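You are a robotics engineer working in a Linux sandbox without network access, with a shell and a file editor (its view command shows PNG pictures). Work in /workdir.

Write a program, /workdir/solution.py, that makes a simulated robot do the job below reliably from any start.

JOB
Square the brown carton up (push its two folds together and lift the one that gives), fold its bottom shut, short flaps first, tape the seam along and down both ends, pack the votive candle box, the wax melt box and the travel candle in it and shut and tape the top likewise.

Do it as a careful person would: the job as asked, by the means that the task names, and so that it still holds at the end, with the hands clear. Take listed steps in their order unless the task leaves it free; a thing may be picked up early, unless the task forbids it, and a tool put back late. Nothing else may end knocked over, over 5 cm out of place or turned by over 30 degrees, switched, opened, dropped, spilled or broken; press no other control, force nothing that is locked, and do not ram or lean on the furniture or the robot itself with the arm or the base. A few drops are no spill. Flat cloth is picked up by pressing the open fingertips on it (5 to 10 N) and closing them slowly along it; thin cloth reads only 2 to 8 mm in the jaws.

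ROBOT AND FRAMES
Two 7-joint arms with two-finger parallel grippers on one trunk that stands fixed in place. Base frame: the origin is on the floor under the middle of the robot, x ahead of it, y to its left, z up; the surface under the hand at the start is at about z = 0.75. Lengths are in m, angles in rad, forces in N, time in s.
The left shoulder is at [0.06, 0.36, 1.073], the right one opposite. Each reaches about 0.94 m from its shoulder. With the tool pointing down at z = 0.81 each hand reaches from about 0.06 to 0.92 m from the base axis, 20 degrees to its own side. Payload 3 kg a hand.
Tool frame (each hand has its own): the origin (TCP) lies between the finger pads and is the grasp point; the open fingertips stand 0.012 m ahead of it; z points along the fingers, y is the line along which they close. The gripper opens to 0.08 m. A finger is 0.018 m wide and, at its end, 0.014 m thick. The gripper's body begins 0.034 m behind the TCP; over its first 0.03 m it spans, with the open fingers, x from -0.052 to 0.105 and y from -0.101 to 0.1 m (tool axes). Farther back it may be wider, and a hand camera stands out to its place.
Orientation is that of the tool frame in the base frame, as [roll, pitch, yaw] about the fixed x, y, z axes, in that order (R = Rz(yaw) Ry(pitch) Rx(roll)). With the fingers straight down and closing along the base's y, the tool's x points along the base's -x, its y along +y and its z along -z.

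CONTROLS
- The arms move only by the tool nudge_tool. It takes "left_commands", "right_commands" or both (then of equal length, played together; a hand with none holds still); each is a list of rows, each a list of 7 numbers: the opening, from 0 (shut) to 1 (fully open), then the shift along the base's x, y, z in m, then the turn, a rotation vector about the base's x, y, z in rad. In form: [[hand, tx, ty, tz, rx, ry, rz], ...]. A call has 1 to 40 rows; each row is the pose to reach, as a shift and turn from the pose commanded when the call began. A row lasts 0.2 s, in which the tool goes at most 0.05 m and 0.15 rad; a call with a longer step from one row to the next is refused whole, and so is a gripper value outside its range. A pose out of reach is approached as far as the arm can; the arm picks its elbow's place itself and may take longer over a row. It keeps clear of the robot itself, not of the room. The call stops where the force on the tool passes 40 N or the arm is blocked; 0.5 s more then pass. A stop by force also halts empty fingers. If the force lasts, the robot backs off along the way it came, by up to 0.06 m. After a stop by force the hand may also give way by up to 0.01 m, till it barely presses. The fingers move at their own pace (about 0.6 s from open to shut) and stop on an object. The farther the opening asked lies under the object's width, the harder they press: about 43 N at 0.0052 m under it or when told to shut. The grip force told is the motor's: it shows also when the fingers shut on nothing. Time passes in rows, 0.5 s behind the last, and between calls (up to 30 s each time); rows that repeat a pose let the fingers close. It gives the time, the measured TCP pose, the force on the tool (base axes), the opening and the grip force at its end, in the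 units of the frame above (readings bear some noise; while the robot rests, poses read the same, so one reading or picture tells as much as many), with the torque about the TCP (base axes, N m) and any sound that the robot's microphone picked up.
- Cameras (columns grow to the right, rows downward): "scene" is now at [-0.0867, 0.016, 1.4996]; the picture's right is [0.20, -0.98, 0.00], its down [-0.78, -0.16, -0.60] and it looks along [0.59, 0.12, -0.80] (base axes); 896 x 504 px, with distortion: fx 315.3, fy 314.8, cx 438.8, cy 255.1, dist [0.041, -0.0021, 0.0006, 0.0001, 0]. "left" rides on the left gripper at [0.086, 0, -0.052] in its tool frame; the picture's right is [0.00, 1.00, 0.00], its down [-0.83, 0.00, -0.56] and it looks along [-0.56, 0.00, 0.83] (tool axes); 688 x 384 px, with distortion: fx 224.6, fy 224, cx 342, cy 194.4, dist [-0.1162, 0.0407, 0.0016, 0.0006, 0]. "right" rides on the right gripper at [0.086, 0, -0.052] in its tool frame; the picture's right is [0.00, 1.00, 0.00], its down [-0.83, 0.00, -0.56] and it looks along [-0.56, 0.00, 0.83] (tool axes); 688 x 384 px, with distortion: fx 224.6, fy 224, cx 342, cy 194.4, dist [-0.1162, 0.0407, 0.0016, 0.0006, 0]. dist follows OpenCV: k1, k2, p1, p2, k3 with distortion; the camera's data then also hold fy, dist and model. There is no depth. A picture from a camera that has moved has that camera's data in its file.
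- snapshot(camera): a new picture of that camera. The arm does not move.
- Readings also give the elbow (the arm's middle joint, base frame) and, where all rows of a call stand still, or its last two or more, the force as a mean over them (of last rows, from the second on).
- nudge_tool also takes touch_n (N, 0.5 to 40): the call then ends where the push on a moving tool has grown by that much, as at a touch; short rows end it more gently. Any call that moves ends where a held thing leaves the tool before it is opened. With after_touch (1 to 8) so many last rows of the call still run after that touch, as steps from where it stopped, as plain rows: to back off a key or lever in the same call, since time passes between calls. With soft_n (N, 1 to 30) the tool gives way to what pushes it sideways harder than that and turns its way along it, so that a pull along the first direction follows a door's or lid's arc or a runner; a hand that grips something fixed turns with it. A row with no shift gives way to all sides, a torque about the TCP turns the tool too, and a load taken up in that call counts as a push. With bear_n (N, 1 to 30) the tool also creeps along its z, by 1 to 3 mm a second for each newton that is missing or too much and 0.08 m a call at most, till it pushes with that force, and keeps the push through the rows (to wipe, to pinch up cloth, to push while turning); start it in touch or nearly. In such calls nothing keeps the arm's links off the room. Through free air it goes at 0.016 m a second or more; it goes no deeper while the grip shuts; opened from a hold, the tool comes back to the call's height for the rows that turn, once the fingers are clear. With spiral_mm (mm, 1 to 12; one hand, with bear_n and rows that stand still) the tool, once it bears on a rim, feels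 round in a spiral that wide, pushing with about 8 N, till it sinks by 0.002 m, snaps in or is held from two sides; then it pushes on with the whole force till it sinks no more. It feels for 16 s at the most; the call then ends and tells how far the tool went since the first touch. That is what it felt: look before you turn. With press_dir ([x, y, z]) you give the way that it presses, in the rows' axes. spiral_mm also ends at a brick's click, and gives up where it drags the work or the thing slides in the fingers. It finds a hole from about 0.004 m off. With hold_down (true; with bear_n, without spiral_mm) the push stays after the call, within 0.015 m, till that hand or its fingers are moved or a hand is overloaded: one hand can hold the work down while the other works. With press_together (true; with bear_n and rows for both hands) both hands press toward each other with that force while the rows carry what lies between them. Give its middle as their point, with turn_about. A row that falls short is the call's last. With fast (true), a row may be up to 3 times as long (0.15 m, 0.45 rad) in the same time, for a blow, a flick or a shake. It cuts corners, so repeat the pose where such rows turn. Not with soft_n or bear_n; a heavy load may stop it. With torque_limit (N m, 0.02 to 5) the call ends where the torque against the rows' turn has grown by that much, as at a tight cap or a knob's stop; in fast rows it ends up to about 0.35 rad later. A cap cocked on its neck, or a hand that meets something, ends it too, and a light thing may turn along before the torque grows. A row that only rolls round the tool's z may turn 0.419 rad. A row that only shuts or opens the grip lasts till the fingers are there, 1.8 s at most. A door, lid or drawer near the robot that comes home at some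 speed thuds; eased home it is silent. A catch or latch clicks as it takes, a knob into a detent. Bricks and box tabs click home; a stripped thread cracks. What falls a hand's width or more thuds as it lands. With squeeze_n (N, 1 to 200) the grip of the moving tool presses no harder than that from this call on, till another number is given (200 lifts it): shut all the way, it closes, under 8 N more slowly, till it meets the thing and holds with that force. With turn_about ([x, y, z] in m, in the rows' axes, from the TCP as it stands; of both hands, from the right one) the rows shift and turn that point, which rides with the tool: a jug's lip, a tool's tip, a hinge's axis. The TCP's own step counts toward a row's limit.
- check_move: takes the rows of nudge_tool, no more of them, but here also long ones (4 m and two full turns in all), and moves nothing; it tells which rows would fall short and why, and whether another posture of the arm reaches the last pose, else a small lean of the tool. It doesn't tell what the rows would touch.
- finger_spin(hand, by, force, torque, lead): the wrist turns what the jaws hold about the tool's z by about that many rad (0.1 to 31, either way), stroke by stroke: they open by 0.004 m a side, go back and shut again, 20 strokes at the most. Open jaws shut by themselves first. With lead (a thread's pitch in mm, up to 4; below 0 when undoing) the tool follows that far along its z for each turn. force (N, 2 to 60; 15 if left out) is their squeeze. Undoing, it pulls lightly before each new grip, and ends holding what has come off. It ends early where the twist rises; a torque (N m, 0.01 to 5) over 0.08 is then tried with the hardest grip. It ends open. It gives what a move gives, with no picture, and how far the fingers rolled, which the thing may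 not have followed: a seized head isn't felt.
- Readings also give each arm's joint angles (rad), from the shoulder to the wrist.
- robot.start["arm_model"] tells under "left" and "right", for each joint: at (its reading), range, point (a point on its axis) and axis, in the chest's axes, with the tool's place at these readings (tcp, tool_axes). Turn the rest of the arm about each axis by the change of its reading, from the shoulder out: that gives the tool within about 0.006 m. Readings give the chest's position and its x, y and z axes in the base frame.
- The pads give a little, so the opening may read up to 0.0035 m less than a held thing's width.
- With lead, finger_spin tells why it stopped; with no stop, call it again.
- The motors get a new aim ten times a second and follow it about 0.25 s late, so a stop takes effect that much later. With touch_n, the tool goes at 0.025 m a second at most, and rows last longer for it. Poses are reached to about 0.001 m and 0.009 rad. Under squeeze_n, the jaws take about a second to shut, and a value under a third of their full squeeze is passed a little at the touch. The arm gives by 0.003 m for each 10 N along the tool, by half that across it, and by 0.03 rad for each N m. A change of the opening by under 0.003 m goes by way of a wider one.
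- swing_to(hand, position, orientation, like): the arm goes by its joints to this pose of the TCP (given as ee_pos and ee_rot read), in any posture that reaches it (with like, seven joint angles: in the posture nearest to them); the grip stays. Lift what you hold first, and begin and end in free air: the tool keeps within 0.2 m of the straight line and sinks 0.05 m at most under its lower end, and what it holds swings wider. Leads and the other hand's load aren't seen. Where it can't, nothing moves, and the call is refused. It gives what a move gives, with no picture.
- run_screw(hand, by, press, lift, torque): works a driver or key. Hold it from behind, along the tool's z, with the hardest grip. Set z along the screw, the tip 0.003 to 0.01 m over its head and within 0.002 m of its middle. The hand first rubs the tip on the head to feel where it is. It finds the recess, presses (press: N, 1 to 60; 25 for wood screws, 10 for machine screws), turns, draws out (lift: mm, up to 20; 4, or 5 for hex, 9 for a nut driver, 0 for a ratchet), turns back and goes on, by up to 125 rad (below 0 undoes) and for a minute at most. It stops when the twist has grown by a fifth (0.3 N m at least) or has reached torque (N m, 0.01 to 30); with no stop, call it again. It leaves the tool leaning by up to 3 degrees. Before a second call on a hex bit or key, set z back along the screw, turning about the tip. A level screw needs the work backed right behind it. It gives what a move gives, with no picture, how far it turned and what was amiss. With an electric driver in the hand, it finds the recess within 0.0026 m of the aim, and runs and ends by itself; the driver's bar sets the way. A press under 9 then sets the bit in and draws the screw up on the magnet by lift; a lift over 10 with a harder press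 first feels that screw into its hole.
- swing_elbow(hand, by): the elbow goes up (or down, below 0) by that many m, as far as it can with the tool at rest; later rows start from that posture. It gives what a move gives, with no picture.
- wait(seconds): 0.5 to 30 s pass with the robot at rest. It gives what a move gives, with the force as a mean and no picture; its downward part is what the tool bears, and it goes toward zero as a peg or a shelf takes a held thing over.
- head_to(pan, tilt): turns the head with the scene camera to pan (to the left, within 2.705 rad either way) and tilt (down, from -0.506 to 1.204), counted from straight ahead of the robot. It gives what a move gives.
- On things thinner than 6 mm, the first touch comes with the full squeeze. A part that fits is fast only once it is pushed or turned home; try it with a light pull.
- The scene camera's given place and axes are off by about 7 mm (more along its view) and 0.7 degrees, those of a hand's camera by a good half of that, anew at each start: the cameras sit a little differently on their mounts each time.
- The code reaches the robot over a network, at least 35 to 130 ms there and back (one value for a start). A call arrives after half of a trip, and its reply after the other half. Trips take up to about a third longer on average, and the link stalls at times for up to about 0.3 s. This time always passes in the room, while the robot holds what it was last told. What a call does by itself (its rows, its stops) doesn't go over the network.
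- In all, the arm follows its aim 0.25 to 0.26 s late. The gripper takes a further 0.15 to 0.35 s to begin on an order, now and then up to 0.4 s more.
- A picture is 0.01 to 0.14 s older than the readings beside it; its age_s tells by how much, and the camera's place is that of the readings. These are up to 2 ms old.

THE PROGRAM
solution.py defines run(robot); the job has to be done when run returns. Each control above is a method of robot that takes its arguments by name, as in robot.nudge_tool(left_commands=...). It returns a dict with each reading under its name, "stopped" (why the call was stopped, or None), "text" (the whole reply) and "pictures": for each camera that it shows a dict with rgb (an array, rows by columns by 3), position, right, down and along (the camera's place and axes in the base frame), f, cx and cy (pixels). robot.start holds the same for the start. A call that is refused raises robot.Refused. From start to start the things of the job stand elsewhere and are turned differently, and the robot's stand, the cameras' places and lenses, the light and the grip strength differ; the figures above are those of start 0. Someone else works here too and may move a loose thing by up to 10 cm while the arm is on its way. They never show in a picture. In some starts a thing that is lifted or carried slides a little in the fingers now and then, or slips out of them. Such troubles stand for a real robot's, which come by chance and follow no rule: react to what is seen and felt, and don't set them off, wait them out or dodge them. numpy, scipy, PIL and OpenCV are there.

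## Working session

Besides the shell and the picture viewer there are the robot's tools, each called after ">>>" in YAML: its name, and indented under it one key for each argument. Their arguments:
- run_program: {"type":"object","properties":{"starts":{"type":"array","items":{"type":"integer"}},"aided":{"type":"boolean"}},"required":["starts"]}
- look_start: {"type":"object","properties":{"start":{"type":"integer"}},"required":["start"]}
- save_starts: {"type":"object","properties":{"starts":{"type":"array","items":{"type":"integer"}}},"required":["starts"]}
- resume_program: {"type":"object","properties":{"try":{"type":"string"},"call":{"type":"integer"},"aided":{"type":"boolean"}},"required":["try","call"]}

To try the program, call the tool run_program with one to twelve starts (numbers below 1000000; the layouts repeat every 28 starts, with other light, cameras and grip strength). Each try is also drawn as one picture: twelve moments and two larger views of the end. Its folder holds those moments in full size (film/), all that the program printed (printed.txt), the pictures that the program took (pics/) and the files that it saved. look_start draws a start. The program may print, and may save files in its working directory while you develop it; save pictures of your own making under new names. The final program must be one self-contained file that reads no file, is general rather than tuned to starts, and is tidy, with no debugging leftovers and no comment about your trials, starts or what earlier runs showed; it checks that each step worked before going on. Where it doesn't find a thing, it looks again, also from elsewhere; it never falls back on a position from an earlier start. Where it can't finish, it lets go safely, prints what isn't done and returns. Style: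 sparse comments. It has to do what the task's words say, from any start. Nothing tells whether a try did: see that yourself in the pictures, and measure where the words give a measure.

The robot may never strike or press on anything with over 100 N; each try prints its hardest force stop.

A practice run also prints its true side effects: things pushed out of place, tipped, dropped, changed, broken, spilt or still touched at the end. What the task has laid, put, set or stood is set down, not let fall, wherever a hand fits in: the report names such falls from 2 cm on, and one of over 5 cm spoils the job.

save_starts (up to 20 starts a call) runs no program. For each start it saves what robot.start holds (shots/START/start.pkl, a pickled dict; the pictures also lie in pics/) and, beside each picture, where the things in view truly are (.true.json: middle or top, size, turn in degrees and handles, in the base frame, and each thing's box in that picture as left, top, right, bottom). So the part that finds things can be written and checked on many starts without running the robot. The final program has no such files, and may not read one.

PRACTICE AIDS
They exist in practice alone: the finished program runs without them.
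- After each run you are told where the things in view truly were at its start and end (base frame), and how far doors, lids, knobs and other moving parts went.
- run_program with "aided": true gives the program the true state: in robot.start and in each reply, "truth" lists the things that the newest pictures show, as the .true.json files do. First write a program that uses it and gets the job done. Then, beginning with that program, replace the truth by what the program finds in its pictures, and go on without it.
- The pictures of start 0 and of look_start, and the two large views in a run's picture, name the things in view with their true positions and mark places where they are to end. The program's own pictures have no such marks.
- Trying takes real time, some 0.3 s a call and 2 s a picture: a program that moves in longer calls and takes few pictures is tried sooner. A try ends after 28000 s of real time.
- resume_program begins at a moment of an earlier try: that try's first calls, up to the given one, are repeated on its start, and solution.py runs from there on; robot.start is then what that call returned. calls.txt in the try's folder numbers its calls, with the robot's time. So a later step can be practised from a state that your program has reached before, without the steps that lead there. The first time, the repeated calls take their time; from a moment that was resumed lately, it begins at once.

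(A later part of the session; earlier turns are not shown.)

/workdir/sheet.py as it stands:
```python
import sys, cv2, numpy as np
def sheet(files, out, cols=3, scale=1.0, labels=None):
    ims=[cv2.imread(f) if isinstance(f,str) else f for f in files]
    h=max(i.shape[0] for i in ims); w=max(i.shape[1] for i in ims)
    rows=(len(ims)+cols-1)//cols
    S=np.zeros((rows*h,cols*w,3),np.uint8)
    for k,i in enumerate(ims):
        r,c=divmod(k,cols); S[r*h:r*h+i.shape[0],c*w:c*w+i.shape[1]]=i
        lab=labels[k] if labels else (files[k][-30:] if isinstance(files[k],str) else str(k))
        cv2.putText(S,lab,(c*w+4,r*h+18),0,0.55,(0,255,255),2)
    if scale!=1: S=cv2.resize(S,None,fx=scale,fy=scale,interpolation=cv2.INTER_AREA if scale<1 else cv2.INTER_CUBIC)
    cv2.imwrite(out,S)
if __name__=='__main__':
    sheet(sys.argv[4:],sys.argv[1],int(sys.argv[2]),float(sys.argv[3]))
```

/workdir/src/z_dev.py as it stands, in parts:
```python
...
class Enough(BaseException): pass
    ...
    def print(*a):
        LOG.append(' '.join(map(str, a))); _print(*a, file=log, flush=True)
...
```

```bash
cd /workdir && sed -n 200,520p src/j_job.py; cat src/z_dev.py
```

```text
            push = np.mean([OUT[side] * rig.force(side) @ f.y for side in SIDES])
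            if push > 6.5:
                break
            gap -= min(0.003, (9 - push) * GIVE)
            rig.go(poses((0, gap)), step=0.003)
        else:
            raise Failed('the hands did not meet the carton')
        state(rig, f'clasped {gap:.4f} {list(style.values())}')  # DEV
        self.outcomes = [Sight(TIPPED[stance], end.moved(yaw=np.pi / 2 * (stance == 'tube'))), self.eyes.sight._replace(frame=end)]
        rig.go({side: moves.carry(side, style[side], gap) for side in SIDES}, step=0.015, angle=0.08)
        rig.go(poses((1, gap)), step=0.003)
        state(rig, 'set down')  # DEV
        rig.go(poses((1, gap + 0.003), (1, 0.012)), step=0.005)
        rig.go(poses((1, 0.03, 0.09)))

    def carry(self):
        rig, sight = self.rig, self.eyes.sight
        way = rig.enter(pinch_ways(sight.frame, self.site, RIM[sight.stance]))
        side = way.side
        self.eyes.check_carton(side)
        rig.go({side: way.poses[1:2]}, step=0.02)
        rig.set_grip(side, 0)
        state(rig, f'pinched {side} {rig.width(side):.4f}')  # DEV
        if rig.width(side) < 0.001:
            raise Failed('the fingers missed the flap')
        self.outcomes = [sight._replace(frame=self.site)]
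        rig.go({side: way.poses[2:-2]}, step=0.012, angle=0.08)
        rig.go({side: way.poses[-2:-1]}, step=0.004)
        rig.set_grip(side, 0.5)
        rig.go({side: [raised(rig.aimed[side], 0.055)]})

    def folding(self):
        stance, f, flaps = self.eyes.sight
        return Folding(f, RIM[stance], flaps)

    def crease_shorts(self):
        """Folds both short flaps in, past level, since they spring back."""
        rig, sight, folding = self.rig, self.eyes.sight, self.folding()
        side, crease = rig.enter(folding.short_ways()).side, 106 if sight.stance == 'inverted' else 103
        self.eyes.check_carton(side)
        self.outcomes = [sight._replace(flaps=(*sight.flaps[:2], 50, 50))]
        for end in (1, -1):
            def at(angle, force=None):
                return folding.short(side, end, angle, force)
            rig.go({side: [raised(at(0, 0), 0.02), at(0, -9)]}, step=0.03)
            rig.go({side: [at(0)]}, step=0.002)
            state(rig, 'on short')  # DEV
            rig.go({side: [at(a) for a in arc(0, crease)]}, step=0.01)
            state(rig, 'short')  # DEV
            rig.go({side: [at(a, 0) for a in arc(crease, 60, 12)] + [raised(at(60, 0), 0.055)]})
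        self.creased.add(sight.stance)

    def shut_longs(self, folding):
        """Folds the long flaps over the short ones; ends with the left fingertips across the seam."""
        rig, f, start = self.rig, folding.f, folding.start['right']
        if start < 25:
            lean = rig.enter(folding.hold_ways()).style
            self.eyes.check_carton('left')
            rig.go({'left': [folding.hold(lean, 0.052)]}, step=0.02)
            rig.go({'left': [folding.hold(lean)]}, step=0.004)
            state(rig, 'held')  # DEV
        rig.enter(folding.right_ways(), beside=start < 25)
        rig.go({'right': [folding.right(start, -9)]}, step=0.01)
        rig.go({'right': [folding.right(a) for a in arc(start, max(45, start))]}, step=0.005)
        state(rig, 'right 45')  # DEV
        if start < 25:
            rig.go({'left': [folding.hold(lean, 0.02)]}, step=0.01)
            rig.go({'left': [(folding.hold(lean, 0.095)[0] + f.y * 0.005, leaning(f.y, max(10, lean) * DEG))]}, step=0.02)
        rig.go({'right': [folding.right(a) for a in arc(max(45, start), 90)]}, step=0.01)
        rig.go({'right': [folding.right(a, 0) for a in arc(90, 45, 12)] + [folding.right_face(45, 0.008)]}, step=0.01)
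        rig.go({'right': [folding.right_face(a, -0.002) for a in arc(50, 90)] + [folding.right_face(90, -0.004)]}, step=0.01)
        state(rig, 'right shut')  # DEV
        style, start = rig.enter(folding.left_ways(), beside=True).style, folding.start['left']
        rig.go({'left': [folding.left(style, start, -9)]}, step=0.01)
        rig.go({'left': [folding.left(style, a) for a in arc(start, 90)] + [(*folding.left(style, 90), 0.22)] * 3}, step=0.005)
        rig.go({'left': [folding.left(style, 90, 20)], 'right': [folding.right_face(90, 0.004)]}, step=0.002)
        rig.go({'right': [folding.right_face(90, 0.02), raised(rig.shifted('right', -f.y * 0.1), 0.12)]})
        state(rig, 'seam held')  # DEV
        if rig.force('left')[2] < 5:
            raise Failed('the left hand is not on the seam')

    def seal(self):
        sight, folding = self.eyes.sight, self.folding()
        self.outcomes = [sight._replace(flaps=(left, right, 50, 50)) for left, right in ((45, 45), (sight.flaps[0], 45))]
        self.shut_longs(folding)
        self.rig.room['carton'] = [Block(folding.f, both(0.104), both(0.074), (0, folding.rim + CARD / 2))]
        self.take_gun(True)
        self.outcomes = [sight._replace(flaps=(90, 90, 90, 90)), self.outcomes[0]]
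        self.tape(folding)
        self.cut.add(sight.stance)

    def take_gun(self, beside=False):
        """Grips the handle right at the roll, where the head's weight turns it least."""
        rig, eyes = self.rig, self.eyes
        for _ in range(5):
            rig.enter(gun_ways(eyes.at['tape gun']), ('tape gun',), beside)
            if eyes.locate('tape gun', eyes.look('right', 'scene'), ('right',)) > 0.012:
                continue
            take, behind = (gun_grip(eyes.at['tape gun'].moved(by)) for by in (0.001, -0.006))
            rig.go({'right': [raised(behind, 0.035)]}, step=0.03)
            if not rig.move({'right': [behind]}, step=0.01, touch_n=5):
                rig.go({'right': [take]}, step=0.004)
                rig.set_grip('right', 0)
                if abs(rig.width('right') - 0.022) < 0.005:
                    self.gripped, self.held, self.gun_home = eyes.gun_in_hand(), np.zeros(4), self.gun_home or eyes.at['tape gun']
                    rig.load['right'] = (GUN_BALLS,)
                    del rig.room['tape gun']
                    rig.go({'right': [raised(take, 0.01)]}, step=0.003)
                    rig.go({'right': [raised(take, 0.13)]}, step=0.015)
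                    state(rig, f'gun {rig.width("right"):.4f} {rig.now["right_grip_force"]}')  # DEV
                    return
                rig.set_grip('right', 0.7)
            rig.go({'right': [raised(behind, 0.13)]})
        raise Failed('the tape gun could not be gripped')

    def lay_gun(self):
        rig, eyes = self.rig, self.eyes
        homes = [self.gun_home.moved(x, y) for x, y in ((0, 0), (0, 0.018), (0, -0.018), (-0.018, 0))]
        grips = [gun_grip(home.moved(self.held[0])) for home in homes]
        way = rig.enter([Way('right', [raised(put, 0.13), raised(put, 0.03)], 0.0, (home, put), [GUN_BALLS]) for home, put in zip(homes, grips)], ())
        home, put = way.style
        rig.go({'right': [raised(put, 0.05)]}, step=0.02)
        rig.go({'right': [raised(put, 0.003)]}, step=0.006)
        rig.bear({'right': -EZ}, 1.5, 0.02)
        rig.set_grip('right', 0.7)
        rig.load['right'] = ()
        eyes.note('tape gun', home)
        rig.go({'right': [gun_grip(home.moved(self.held[0] - 0.005)), raised(put, 0.13)]}, step=0.03)
        eyes.locate('tape gun', eyes.look('right', 'scene'))
        if eyes.at['tape gun'].off(self.gun_home) > 0.03:
            raise Failed('the tape gun is not back in its place')
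        self.gun_home = None

    def aim_gun(self, folding):
        """Brings the gun behind the carton, allowing for how it has slid in the hand."""
        for _ in range(3):
            moves = Taping(folding.f, folding.rim, self.held)
            way, seen = self.rig.enter(moves.ways(), beside=True), self.eyes.gun_in_hand()
            if not self.rig.holds('right'):
                raise Failed('the tape gun slipped out')
            if seen is None or self.gripped is None:
                return moves, way.style
            held = (seen - self.gripped) * (1, 0, 1, 1)
            change, self.held = np.abs((held - self.held) * (1, 1, 1, 0.17)).max(), held
            if change < 0.004:
                return moves, way.style
        raise Failed('the tape gun keeps sliding in the hand')

    def tape(self, folding):
        rig, f = self.rig, folding.f
        moves, (far, near) = self.aim_gun(folding)
        end, top = moves.END, moves.top + ROLLER

        def roller(pitch):
            return f.local(rig.aimed['right'][0] - moves.pose(0, 0, pitch)[0] + f.o)

        def rounding(side, x, z, pitches):
            return [moves.pose(x - side * ROLLER * (1 - np.cos(a)), z - ROLLER * (1 - np.sin(a)), pitch)
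                    for a, pitch in zip(np.linspace(0, np.pi / 2, 5), np.linspace(*pitches, 5))]

        rig.wait()
        rest, rig.heard = rig.force('right'), ''
        rig.go({'right': [moves.pose(end + 0.015, moves.low, far)]}, step=0.02)
        rig.bear({'right': -f.x}, 4.5, 0.03, 0.0006, rest)
        x = roller(far)[0]
        state(rig, f'far wall {x - end:.4f} {far} {near}')  # DEV
        rig.go({'right': rounding(1, x, top - 0.004, (far, moves.TOP))}, step=0.004)
        rig.bear({'right': -EZ}, 7, 0.015, rest=rest)
        z = roller(moves.TOP)[2]
        state(rig, f'top {z - top:.4f} rips {rig.heard.count("rip")}')  # DEV
        rig.go({'right': [moves.pose(0.02, z, moves.TOP)]}, step=0.005)
        state(rig, f'middle rips {rig.heard.count("rip")}')  # DEV
        if 'rip' not in rig.heard:
            raise Failed('the tape did not take')
        rig.go({'left': [rig.shifted('left', EZ * 0.03)]}, step=0.006)
        rig.go({'left': [rig.shifted('left', f.R @ vec(-0.02, 0.1, 0.02))]})
        rig.enter(folding.pin_ways(), beside=True)
        rig.go({'left': [folding.pin(0.004)]}, step=0.012)
        rig.bear({'left': -EZ}, 10, 0.016)
        x = -end + 0.001
        rig.go({'right': [moves.pose(-0.05, z, 65)]}, step=0.005)
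        rig.go({'right': rounding(-1, x, z, (near, near + 4))[::-1]}, step=0.004)
        rig.go({'right': [moves.pose(x, top - 0.022, near)]}, step=0.004)
        x += rig.bear({'right': f.x}, 4.5, 0.025, 0.0005, rest)['right']
        state(rig, f'near wall {x + end:.4f}')  # DEV
        rig.go({'right': [moves.pose(x, moves.low, near)]}, step=0.004)
        for pitch in range(48, 76, 4):
            rig.go({'right': [moves.cutting(x, pitch)]}, step=0.005)
            if 'snap' in rig.heard:
                break
        state(rig, f'cut {pitch} {"snap" in rig.heard} rips {rig.heard.count("rip")}')  # DEV
        rig.go({'right': [rig.shifted('right', -f.x * 0.015)]}, step=0.005)
        if 'snap' not in rig.heard:
            raise Failed('the tape was not cut')
        self.eyes.gun_in_hand()  # DEV
        rig.go({'right': [moves.pose(-end - 0.02, top + 0.04, pitch)], 'left': [folding.pin(0.05)]}, step=0.02)

    def spread_longs(self):
        rig, sight, folding = self.rig, self.eyes.sight, self.folding()
        rig.enter_both(*map(folding.spread_ways, SIDES))
        self.eyes.check_carton(*SIDES)
        self.outcomes = [sight._replace(flaps=(-47, -47, 0, 0))]
        rig.go({side: [folding.wing(side, 0, -1, 0.01)] for side in SIDES}, step=0.015)
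        rig.go({side: [folding.wing(side, a, -1) for a in arc(0, -95)] for side in SIDES}, step=0.01)
        rig.go({side: [folding.wing(side, a, -1) for a in arc(-95, -40, 12)] + [raised(folding.wing(side, -30, -1), 0.08)] for side in SIDES}, step=0.015)

    def raise_longs(self):
        rig, sight, folding = self.rig, self.eyes.sight, self.folding()
        rig.enter_both(*map(folding.raise_ways, SIDES))
        self.eyes.check_carton(*SIDES)
        self.outcomes = [sight._replace(flaps=(-8, -8, 0, 0))]
        rig.go({side: [folding.wing(side, -55, 1, 0.02)] for side in SIDES}, step=0.02)
        rig.go({side: [folding.wing(side, a, 1) for a in arc(-55, 16)] for side in SIDES}, step=0.008)
        rig.go({side: [folding.wing(side, -5, 1, 0.02), raised(folding.wing(side, -5, 1, 0.025), 0.06)] for side in SIDES}, step=0.015)

    def pick(self, goods, ways_from):
        """Grips one of the goods after a last look at it."""
        rig, eyes, name = self.rig, self.eyes, goods.name
        for _ in range(5):
            way = rig.enter(ways_from(eyes.at[name]), (name, 'carton'))
            side = way.side
            if eyes.locate(name, eyes.look(side, 'scene')) > 0.012:
                continue
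            path = goods.visit(eyes.at[name], way.style, 0.1)
            rig.go({side: path[:3]}, step=0.025)
            if not rig.move({side: path[3:]}, step=0.01, touch_n=4):
                rig.set_grip(side, 0)
                state(rig, f'picked {name} {rig.width(side):.4f} {way.side} {np.round(way.style, 1)}')  # DEV
                if 0.02 < rig.width(side) < goods.wide + 0.008:
                    return way
                rig.set_grip(side, way.opening)
            rig.go({side: path[2::-1]}, step=0.025)
            eyes.locate(name, eyes.look(side, 'scene'))
        raise Failed(f'the {name} could not be gripped')

    def move_goods(self, goods, height, ways_from, put):
        """Picks one of the goods, lifts it to a height and has it put down; if that fails, it goes back to its place."""
        rig, way = self.rig, self.pick(goods, ways_from)
        side, start = way.side, self.eyes.at[goods.name]
        del rig.room[goods.name]
        try:
            rig.go({side: [raised(rig.aimed[side], 0.02)]}, step=0.01)
            rig.go({side: goods.visit(start, way.style, height)[2::-1]}, step=0.03)
            put(way)
        except Failed:
            self.eyes.lose(goods.name, side)
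            if rig.holds(side):
                p, R = rig.aimed[side]
                rig.go({side: [(p + from_window(goods.table, p) + EZ * max(0, TABLE + height + 0.03 - p[2]), R)]})
                self.set_down(goods, way, start, height)
            raise

    def set_down(self, goods, way, place, height):
        rig, side, path = self.rig, way.side, goods.setting(place, way.style, height)
        rig.go({side: path[:3] + [raised(path[3], 0.012)]}, step=0.03)
        rig.move({side: [raised(path[3], -0.002)]}, step=0.004, touch_n=5)
        rig.set_grip(side, way.opening)
        self.eyes.note(goods.name, place)
        rig.go({side: goods.setting(place, way.style, 0.1)[2::-1]}, step=0.025)
        self.eyes.locate(goods.name, self.eyes.look(side, 'scene'))

    def park(self, name, needed):
        goods, height = Carrying(name, self.eyes.table), 0.08 if self.eyes.sight.stance == 'flat' else 0.21
        end = self.planner.parking(name, self.eyes.at[name], self.site, needed, height)
        print('park', name, self.eyes.at[name], end)  # DEV
        self.move_goods(goods, height, lambda f: goods.moving_ways(f, end, height), lambda way: self.set_down(goods, way, end, height))

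    def pack(self):
        rig, eyes, name = self.rig, self.eyes, next(name for name in GOODS if name not in self.packed)
        goods, carton = Carrying(name, eyes.table), eyes.carton
        over, put = goods.packing(carton)

        def lower(way):
            side = way.side
            rig.go({side: [over]}, step=0.03)
            eyes.check_carton()
            rig.go({side: [raised(put, 0.04)]}, step=0.025)
            rig.go({side: [raised(put, 0.012)]}, step=0.007)
            for _ in range(4):
                above = rig.aimed[side][0][2] - put[0][2]
                if above > 0.0005 and rig.force(side)[2] < 20:
                    rig.go({side: [rig.shifted(side, -EZ * min(above, 0.004))]})
            state(rig, f'lowered {rig.pose(side)[0][2] - put[0][2]:.4f} {rig.width(side):.4f}')  # DEV
            rig.set_grip(side, (goods.wide + 0.012) / 0.08)
            rig.go({side: [over]}, step=0.025)
            inside = grid(carton, both(0.085), both(0.055), 0.005) + EZ * 0.05
            share = (eyes.view(side).shows(GOODS[name][0], inside) > 0).mean()
            print(f'  packed share {share:.2f}')  # DEV
            if share < 0.025:
                raise Failed(f'the {name} is not in the carton')
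            self.packed.add(name)

        if rig.choose(goods.packing_ways(eyes.at[name], carton), (name, 'carton'))[0] < 0.2:
            self.park(name, carried(STANDING, [carton]))
        self.move_goods(goods, 0.2, lambda f: goods.packing_ways(f, carton), lower)
        if len(self.packed) == len(GOODS):
            self.outcomes = [eyes.sight]


def run(robot):
    job = Job(robot)
    job.work()
    if job.undone():
        print('Not done:', ', '.join(job.undone()))


np.set_printoptions(precision=4, suppress=True, linewidth=170, legacy='1.25')
import json, pickle
def trace(rig, paths, stopped, options):
    extra = [l[:150] for l in rig.now['text'].split('\n') if l and l.split(':')[0].split('_')[0] not in ('t', 'left', 'right', 'chest position', 'chest axes', 'head pan, tilt', 'stops so far') and 'so far' not in l and 'joints allow' not in l and not l.startswith('stopped') and 'rip' not in l.replace('grip', '')]
    if extra: print('  TEXT', round(rig.now['t']), extra)
    if stopped and not ('touch_n' in options and 'changed' in str(rig.now['stopped'])):
        print('  STOP', round(rig.now['t'], 1), str(rig.now['stopped'])[:110], [(s, rig.pose(s)[0] - rig.aimed[s][0]) for s in paths])
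def note_mark(rig, side, marks):
    if marks[0] < 0.4: print(f'  LOW {rig.now["t"]:.0f} {side} {marks[0]:.2f}', rig.marks[:, 0].round(1) if marks[0] > -9 else '')
def note_swing(rig, side, like):
    d = np.abs(rig.joints(side) - like).max()
    if d > 0.2 or rig.now['stopped']: print('  SWING', side, d.round(2), rig.now['stopped'] or '')
    trace(rig, {}, False, {})
def T(rig): return {t['name']: t for t in rig.now.get('truth', [])}
def state(rig, tag=''):
    o = []
    for n, t in T(rig).items():
        if 'flap' in n: w = n.split(); o.append(f"{w[3][0].upper()}{w[2][0] if w[2] != 'back' else 'k'}{t['now']:.0f}")
        elif 'wall' in n and ('left' in n or 'right' in n): o.append(f"sq{t['now']:.0f}")
    F = lambda v: ','.join(f'{x:.0f}' for x in v + 0.0).replace('-0', '0')
    o = [x for x in o if not (x[0] in 'TB' and abs(float(x[2:])) < 3)]
    if sum(x[0] == 'B' and abs(float(x[2:]) - 90) < 2 for x in o) >= 3: o = [x for x in o if not (x[0] == 'B' and abs(float(x[2:]) - 90) < 2)] + ['B=']
    print(round(rig.now['t']), tag, 'L', F(rig.force('left')), 'R', F(rig.force('right')), ' '.join(sorted(set(o))))
def audit(rig, rows):
    tr = {}; W = {s: rig.standing(s) for s in SIDES}
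    for s in SIDES:
        if s not in rows: tr[s] = rig.joints(s)[None]; continue
        W[s] = W[s]._replace(opening=rows[s][-1][2])
        t, short = rig.arm[s].follow(rig.joints(s)[None], [r[:2] for r in rows[s]]); tr[s] = t[0]
        lim, ag = rig.arm[s].ease(t); who = __import__('sys')._getframe(2); names = [who.f_locals.get('name'), who.f_back.f_locals.get('name'), who.f_back.f_back.f_locals.get('name')]
        bad = [f'{n} {g:.3f}' for n in rig.room if n not in ['carton', 'tape gun'] + names for g in [rig.gaps(W[s], t, [k for k in rig.room if k != n]).min()] if g < -0.002]
        if lim[0] < 0.05 or ag[0] < 0.05 or bad: print(f'  AUDIT {rig.now["t"]:.0f} {s} limit {lim[0]:.2f} agility {ag[0]:.2f}', bad)
    (a, ra), (b, rb) = (rig.body(W[s], tr[s]) for s in SIDES)
    D = np.linalg.norm(a[..., :, None, :] - b[..., None, :, :], axis=-1) - ra[:, None] - rb
    if D.min() < -0.001: print(f'  AUDIT {rig.now["t"]:.0f} apart {D.min():.3f}', np.unravel_index(D.argmin(), D.shape)[1:])
VERBOSE = False
def note_site(f, cost, worst, chosen, rig):
    if VERBOSE: print(f'    {f} cost {cost:.2f} worst {worst:.2f} n {len(chosen)}', chosen[-1].side if chosen else '')
def explain(rig, ways, ignore):
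    o = []
    for w in ways:
        b = hand_balls(w.poses, finger_balls(w.opening), *w.load)
        g = min((clearance(b, bl), n) for n, bl in rig.room.items() if n not in ignore)
        if g[0] < -0.003: o.append(f'{g[1][:4]}{g[0] * 1000:.0f}'); continue
        m, tr = rig.best(w, ignore)
        if m[0] <= -9: o.append('--'); continue
        k = rig.marks[:6, 0].argmin(); c = 'LAKHSN'[k]
        if k == 0: L = rig.arm[w.side].limits; c = 'q' + str(1 + np.minimum(tr[0] - L[:, 0], L[:, 1] - tr[0]).min(0).argmin())
        o.append(f'{max(m[0], -0.9):.1f}{c}')
    return ' '.join(o)
SEEN = {}
def note_snap(rig, reply):
    if SEEN.get('t') != rig.now['t']: SEEN.clear(); SEEN['t'] = rig.now['t']
    SEEN.update({t['name']: t for t in reply.get('truth', [])})
def _err(a, b, period): return f'{1000 * (a.o - b.o)[0]:.0f},{1000 * (a.o - b.o)[1]:.0f},{wrap(a.yaw - b.yaw, period) / DEG:.1f}'
FITS = []
def note_fit(name, fit, mark=None): FITS.append(f'{name[:4]} n{fit.count} a{fit.agree:.2f} f{fit.found:.2f}' + (f' m{mark:.2f}' if mark else ''))
def _fits():
    s = '; '.join(FITS[-3:]); FITS.clear(); return s
def note_thing(rig, name, f):
    t = SEEN.get('red tape gun' if name == 'tape gun' else name) if SEEN.get('t') == rig.now['t'] else None; e = ''
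    if t: e = _err(f, Frame(*t['handles'][0][:2], t['yaw'] * DEG).moved(0.066) if name == 'tape gun' else Frame(*t['centre'][:2], t['yaw'] * DEG), np.pi if name != 'travel candle' else 1e-6)
    if FITS or e: print(f'{rig.now["t"]:.0f} SEE {name[:4]} {f} err {e} [{_fits()}]')
def note_box(rig, stance, f, values):
    W = [SEEN.get('brown carton' + k) for k in ('', ' back wall', ' left wall', ' right wall')]; e = ''
    if stance == 'flat':
        if W[1] and W[2]:
            C, B = np.array(W[1]['pivot'])[:2], np.array(W[2]['pivot'])[:2]; d = unit(C - B)
            e = _err(f, Frame(*(C - d * 0.17 + B + d * 0.03) / 2, np.arctan2(d[1], d[0]) + np.pi / 2), 2 * np.pi)
    else:
        P = [(np.array(a['centre']), np.array(b['centre'])) for a, b in (W[:2], W[2:]) if a and b]
        if P:
            d = max((b - a for a, b in P), key=lambda d: np.hypot(*d[:2]) * (1 + 9 * (np.linalg.norm(d) > 0.17)))
            e = _err(f, Frame(*((P[0][0] + P[0][1]) / 2)[:2], np.arctan2(d[1], d[0])), np.pi / 2)
    rig.now['truth'] = [t for t in SEEN.values() if isinstance(t, dict)]
    print(f'{rig.now["t"]:.0f} SEE {stance} {f} err {e} v', *np.round(np.array(values)[:5] / DEG).astype(int), f'[{_fits()}]', flaps(rig))
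def note_room(eyes):
    print('table', eyes.table, 'leaflets', eyes.leaflets, 'clutter', [(*corners_of(b)[:, :2].min(0).round(2), *corners_of(b)[:, :2].max(0).round(2)) for b in eyes.rig.room['clutter']])
    print('mounts', *[(c.mount * 1000).round().astype(int) for c in eyes.cameras.values()])
def note_end(job):
    import traceback; print('  RETRY', round(job.rig.now['t']), *[f'{f.name}:{f.lineno}' for f in traceback.extract_tb(__import__('sys').exc_info()[2])][1:], _fits())
    job.eyes.look()
def flaps(rig):
    o = []
    for n, t in T(rig).items():
        if 'flap' in n: w = n.split(); o.append(f"{w[3][0].upper()}{w[2][0] if w[2] != 'back' else 'k'}{t['now']:.0f}")
        elif 'wall' in n and ('left' in n or 'right' in n): o.append(f"sq{t['now']:.0f}")
    o = [x for x in o if not (x[0] in 'TB' and abs(float(x[2:])) < 3)]
    if sum(x[0] == 'B' and abs(float(x[2:]) - 90) < 2 for x in o) >= 3: o = [x for x in o if not (x[0] == 'B' and abs(float(x[2:]) - 90) < 2)] + ['B=']
    return ' '.join(sorted(set(o)))
def state(rig, tag=''):
    F = lambda v: ','.join(f'{x:.0f}' for x in v + 0.0).replace('-0', '0')
    print(round(rig.now['t']), tag, 'L', F(rig.force('left')), 'R', F(rig.force('right')), flaps(rig))
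class Counted:
    def __init__(s, robot, n=0): s._r, s.n = robot, n
    def __getattr__(s, k):
        v = getattr(s._r, k)
        if k in ('start', 'Refused'): return v
        def call(**a):
            s.n += 1
            return v(**a)
        return call
def _freeze(o, memo):
    if type(o).__name__ in ('Job', 'Rig', 'Eyes', 'Planner', 'Arm', 'Frame', 'Block', 'Camera', 'Folding', 'Cloud'):
        if id(o) not in memo:
            memo[id(o)] = r = {'__class': type(o).__name__}
            r.update({k: _freeze(v, memo) for k, v in vars(o).items() if k not in ('robot', 'models', 'views', 'pictures')})
        return memo[id(o)]
    if isinstance(o, Counter): return o
    if isinstance(o, Sight): return {'__sight': _freeze(tuple(o), memo)}
    if isinstance(o, dict): return {k: _freeze(v, memo) for k, v in o.items() if k != 'pictures'}
    if isinstance(o, (list, tuple)): return (list if isinstance(o, list) else tuple)(_freeze(v, memo) for v in o)
    return o
def _thaw(o, memo):
    if isinstance(o, dict) and '__class' in o:
        if id(o) not in memo:
            memo[id(o)] = r = object.__new__(globals()[o['__class']])
            vars(r).update({k: _thaw(v, memo) for k, v in o.items() if k != '__class'})
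        return memo[id(o)]
    if isinstance(o, Counter): return o
    if isinstance(o, dict) and '__sight' in o: return Sight(*_thaw(o['__sight'], memo))
    if isinstance(o, dict): return {k: _thaw(v, memo) for k, v in o.items()}
    if isinstance(o, (list, tuple)): return type(o)(_thaw(v, memo) for v in o)
    return o
class Enough(BaseException): pass
LAST = []
def checkpoint(job, name):
    n = getattr(job.rig.robot, 'n', -1); JOB[:] = [job]
    job.count = getattr(job, 'count', -1) + 1; tag = f'{job.count}{name}'
    print(f'== {tag} call {n} t {job.rig.now["t"]:.0f}')
    job.count -= 1; pickle.dump((n, _freeze(job, {})), open(f'ck_{tag}.pkl', 'wb')); job.count += 1
    if LAST and LAST[0] == name:
        LAST.pop(0)
        if not LAST: raise Enough
def restore(data, robot):
    n, frozen = pickle.loads(data); job = _thaw(frozen, {})
    job.rig.robot = Counted(robot, n); fresh = Eyes(job.rig); job.eyes.models, job.eyes.views = fresh.models, []
    if 'left_ee_pos' in robot.start and 'resumed' in globals():
        off = {k: np.linalg.norm(np.subtract(robot.start[k + '_ee_pos'], job.rig.now[k + '_ee_pos'])) for k in SIDES}
        job.rig.now.update({k: v for k, v in robot.start.items() if k in job.rig.now})
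        for k in SIDES:
            if off[k] > 0.0015: _print('REPLAY OFF', k, off[k].round(4)); job.rig.aimed[k] = job.rig.pose(k)
    for k, v in vars(fresh).items(): vars(job.eyes).setdefault(k, v)
    return job
_print = print; LOG = []
def guarded(job, work):
    global print
    log = open('log.txt', 'w')
    def print(*a):
        LOG.append(' '.join(map(str, a))); _print(*a, file=log, flush=True)
    try: work()
    except Enough: pass
    LAST.clear(); checkpoint(job, 'end')
    _print(*[l[:140] for l in LOG if l.startswith(('  TEXT', '  STOP', '  AUDIT', 'Trouble')) and 'snap' not in l][:8], 'UNDONE ' + ', '.join(job.undone()) if job.undone() else 'DONE', sep='\n')
def run(robot):
    job = Job(Counted(robot)); guarded(job, job.work)
JOB = []
def drift(rig):
    t = T(rig); W = [t.get('brown carton' + k) for k in ('', ' back wall', ' left wall', ' right wall')]
    P = [(np.array(a['centre']), np.array(b['centre'])) for a, b in (W[:2], W[2:]) if a and b]
    if not P or not JOB or JOB[0].eyes.carton is None: return ''
    d = max((b - a for a, b in P), key=lambda d: np.hypot(*d[:2]) * (1 + 9 * (np.linalg.norm(d) > 0.17)))
    return '@' + _err(Frame(*((P[0][0] + P[0][1]) / 2)[:2], np.arctan2(d[1], d[0])), JOB[0].eyes.carton, np.pi / 2)
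def state(rig, tag=''):
    F = lambda v: ','.join(f'{x:.0f}' for x in v + 0.0).replace('-0', '0')
    print(round(rig.now['t']), tag, 'L', F(rig.force('left')), 'R', F(rig.force('right')), flaps(rig), drift(rig))
```

```bash
cd /workdir && for s in 8 33; do echo "--- $s"; cut -c1-200 runs/053_start$s/log.txt | head -40; done; echo; grep -h -E "opened|creased|pushed" runs/053_start{9,30,32,34,42}/log.txt
```

```text
--- 8
== 0survey call 0 t 0
14 SEE tape (0.6310, -0.1822, 4.7) err -2,0,-0.3 [wax  n49 a0.65 f0.63 m0.82; trav n48 a0.96 f0.96 m0.88; all n1856 a0.92 f0.91]
14 SEE voti (0.5230, 0.4438, 72.9) err -1,-0,-0.1 []
14 SEE wax  (0.7656, 0.3596, 39.8) err -0,1,-0.2 []
14 SEE trav (0.7277, 0.4817, 10.8) err -1,1,0.0 []
14 SEE flat (0.6429, 0.1273, -30.6) err -1,0,0.0 v [] sq2
table (0.4538, 0.6492, -0.5) leaflets [(0.8753, 0.1385, 0.5), (0.8427, -0.6242, 0.5)] clutter [(0.52, -0.86, 0.79, -0.5), (0.55, -0.48, 0.75, -0.38)]
mounts [-4  2  8  3 -8 -6] [ 3 -1 -4 -4 -1 -1] [ 4 -1  3 -6 -2  0]
== 1plan call 5 t 14
site (0.5700, 0.0550, 3.0) turning (0.5700, 0.0550, 3.0)
== 2square call 5 t 14
flat (0.6429, 0.1273, -30.6) to (0.5984, 0.0865, 0.0)
44 SEE flat (0.6429, 0.1268, -30.9) err -1,-0,-0.2 v [flat n563 a0.93 f0.92] sq2
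  vacant 0.000
66 dragged L 1,1,3 R 1,1,5 sq2 
74 SEE flat (0.5981, 0.0912, 2.0) err -1,0,-0.3 v [flat n539 a0.85 f0.85] sq2
  vacant 0.001
89 pushed -0.1689 0.1996 L -1,19,0 R 0,-21,1 sq2 @2,1,0.4
91 opened 25 L 0,13,-2 R 2,-12,3 sq25 @2,-30,-0.2
94 opened 60 L 1,3,-1 R 0,-2,0 sq57 @2,-45,0.3
96 opened 85 L -1,11,9 R 0,-9,7 sq80 @2,-15,-2.0
105 creased L -1,0,0 R 0,0,-1 sq31 @-0,10,-0.1
== 3review call 50 t 111
Trouble in review: the carton does not stand as it should
  RETRY 116 review:1658 see_carton:1536 tube n70 a0.56 f0.15
== 4review call 60 t 121
Trouble in review: the carton does not stand as it should
  RETRY 124 review:1658 see_carton:1536 tube n97 a0.75 f0.21
== 5review call 70 t 129
Trouble in review: the carton does not stand as it should
  RETRY 131 review:1658 see_carton:1536 tube n95 a0.64 f0.20
== 6review call 80 t 137
Trouble in review: the carton does not stand as it should
  RETRY 140 review:1658 see_carton:1536 tube n72 a0.65 f0.15
== 7review call 90 t 145
Trouble in review: the carton does not stand as it should
  RETRY 148 review:1658 see_carton:1536 tube n103 a0.71 f0.22
== 8end call 100 t 154
--- 33
== 0survey call 0 t 0
14 SEE tape (0.4257, -0.1849, 10.9) err -1,0,-0.1 [wax  n53 a0.58 f0.50 m0.80; trav n27 a0.59 f0.52 m0.83; all n2030 a0.93 f0.92]
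14 SEE voti (0.4389, 0.5107, 67.0) err -1,1,-1.0 []
14 SEE wax  (0.3329, 0.3497, 91.5) err -1,2,0.5 []
14 SEE trav (0.5506, 0.4272, 5.3) err -1,1,0.0 []
14 SEE flat (0.4693, 0.1588, -22.5) err -1,1,0.2 v [] sq2
table (0.2330, 0.6450, 0.0) leaflets [(0.7130, 0.1750, -5.0), (0.6430, -0.6310, -1.0)] clutter [(0.31, -0.86, 0.58, -0.47), (0.43, -0.72, 0.48, -0.57), (0.36, -0.48, 0.55, -0.38)]
mounts [ 1 -2  7 11 10 -5] [  1   1 -11  -2   3  -4] [ 9 -2 -2 -2 -5 -2]
== 1plan call 5 t 14
site (0.4950, 0.0850, 3.0) turning (0.4950, 0.0850, 3.0)
== 2square call 5 t 14
flat (0.4693, 0.1588, -22.5) to (0.5242, 0.1015, 8.0)
47 SEE flat (0.4693, 0.1592, -22.7) err -1,2,-0.0 v [flat n631 a0.94 f0.94] sq2
  vacant 0.000
80 dragged L -2,2,4 R -1,-1,4 sq2 
90 SEE flat (0.5172, 0.1043, 9.0) err -1,2,0.1 v [flat n613 a0.92 f0.91] sq2
  LOW 94 right 0.23 [ 0.7  2.4  2.5  0.4  2.   0.8 -0.4]
  vacant 0.001
105 pushed -0.1694 0.1997 L -3,19,2 R 3,-18,3 sq2 @2,1,0.4
107 opened 25 L -1,12,0 R 2,-10,2 sq25 @6,-29,0.1
110 opened 60 L -1,3,-1 R 0,-5,0 sq56 @8,-45,0.1
113 opened 85 L -3,10,10 R 1,-10,8 sq80 @4,-16,0.1
122 creased L 0,0,-1 R 0,1,0 sq31 @-1,6,0.5
== 3review call 56 t 127
Trouble in review: the carton does not stand as it should
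  RETRY 133 review:1658 see_carton:1536 tube n81 a0.48 f0.16
== 4review call 66 t 138
Trouble in review: the carton does not stand as it should
  RETRY 145 review:1658 see_carton:1536 tube n87 a0.51 f0.17
== 5review call 78 t 150
Trouble in review: the carton does not stand as it should
  RETRY 155 review:1658 see_carton:1536 tube n80 a0.49 f0.16
== 6review call 89 t 160
Trouble in review: the carton does not stand as it should
  RETRY 163 review:1658 see_carton:1536 tube n89 a0.52 f0.18
== 7review call 99 t 169
Trouble in review: the carton does not stand as it should
  RETRY 173 review:1658 see_carton:1536 tube n99 a0.52 f0.19
== 8end call 109 t 178

86 pushed -0.1697 0.1996 L 0,20,1 R 1,-20,3 sq2 @0,-1,0.3
88 opened 25 L 0,10,-1 R 1,-11,3 sq24 @-0,-29,-0.1
91 opened 60 L 0,4,-2 R 1,-3,1 sq56 @-1,-45,0.3
94 opened 85 L -2,12,10 R 0,-11,12 sq78 @0,-15,0.3
103 creased L 0,0,0 R 2,-8,33 sq135 @1,53,0.3
56 pushed -0.1707 0.1997 L -6,20,3 R 5,-19,2 sq2 @2,-1,0.6
58 opened 25 L -2,11,-1 R 2,-11,3 sq25 @8,-29,0.7
61 opened 60 L -1,4,-1 R 1,-4,2 sq57 @12,-45,0.1
63 opened 85 L -3,11,9 R 3,-10,8 sq80 @6,-17,0.7
73 creased L 0,0,-1 R 3,-9,34 sq135 @-9,49,0.0
176 pushed -0.1695 0.1999 L 0,19,1 R 0,-20,1 sq2 @3,-0,0.4
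178 opened 25 L -1,12,-2 R 1,-11,2 sq25 @2,-29,0.2
181 opened 60 L 0,3,0 R 0,-4,1 sq57 @2,-46,-0.1
183 opened 85 L -1,10,8 R 0,-9,7 sq81 @2,-17,-1.6
192 creased L 0,0,0 R 0,-6,24 sq135 @1,51,0.1
87 pushed -0.1691 0.1996 L 3,20,0 R -3,-19,1 sq2 @1,-0,0.6
89 opened 25 L 1,10,-2 R -2,-9,3 sq25 @-3,-29,0.3
92 opened 60 L 1,4,-2 R -1,-2,1 sq57 @-5,-46,-0.2
95 opened 85 L 0,10,9 R -2,-10,10 sq81 @-1,-17,-0.2
104 creased L -1,-1,0 R -2,-9,30 sq135 @9,52,0.0
81 pushed -0.1700 0.1996 L 0,20,0 R 0,-20,1 sq2 @1,-0,0.3
83 opened 25 L 0,11,-1 R -1,-11,3 sq25 @0,-29,0.3
86 opened 60 L 0,4,1 R 0,-3,0 sq58 @-0,-46,0.7
89 opened 85 L -2,11,10 R 0,-10,10 sq79 @1,-16,-1.5
98 creased L 0,0,0 R -1,-9,29 sq135 @3,50,0.1
```

```bash
cd /workdir && ls runs/053_start8 runs/053_start8/film; sed -n 36,52p runs/053_start8/calls.txt | cut -c1-250
```

```text
runs/053_start8:
calls.txt
ck_0survey.pkl
ck_1plan.pkl
ck_2square.pkl
ck_3review.pkl
ck_4review.pkl
ck_5review.pkl
ck_6review.pkl
ck_7review.pkl
ck_8end.pkl
film
film.png
log.txt
pics
printed.txt
solution.py

runs/053_start8/film:
00_0s.png
01_14s.png
02_51s.png
03_60s.png
04_74s.png
05_82s.png
06_103s.png
07_116s.png
08_126s.png
09_134s.png
10_148s.png
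11_154s.png
36 82.3 s snapshot
37 82.5 s snapshot
38 83.8 s nudge_tool
39 85.8 s nudge_tool
40 86.5 s nudge_tool
41 87.3 s nudge_tool
42 88.1 s nudge_tool
43 88.9 s nudge_tool
44 91.1 s nudge_tool
45 94.1 s nudge_tool
46 96.5 s nudge_tool
47 98.3 s nudge_tool
48 102.8 s nudge_tool
49 105.4 s wait
50 111.0 s nudge_tool
51 114.2 s nudge_tool
52 116.0 s nudge_tool
```

```bash
cd /workdir && python sheet.py v/a.png 2 1.0 runs/053_start8/film/06_103s.png runs/053_start8/film/07_116s.png; python - <<'E'
from PIL import Image
print(Image.open('/workdir/runs/053_start8/film/06_103s.png').size)
E
```

```text
(640, 400)
```

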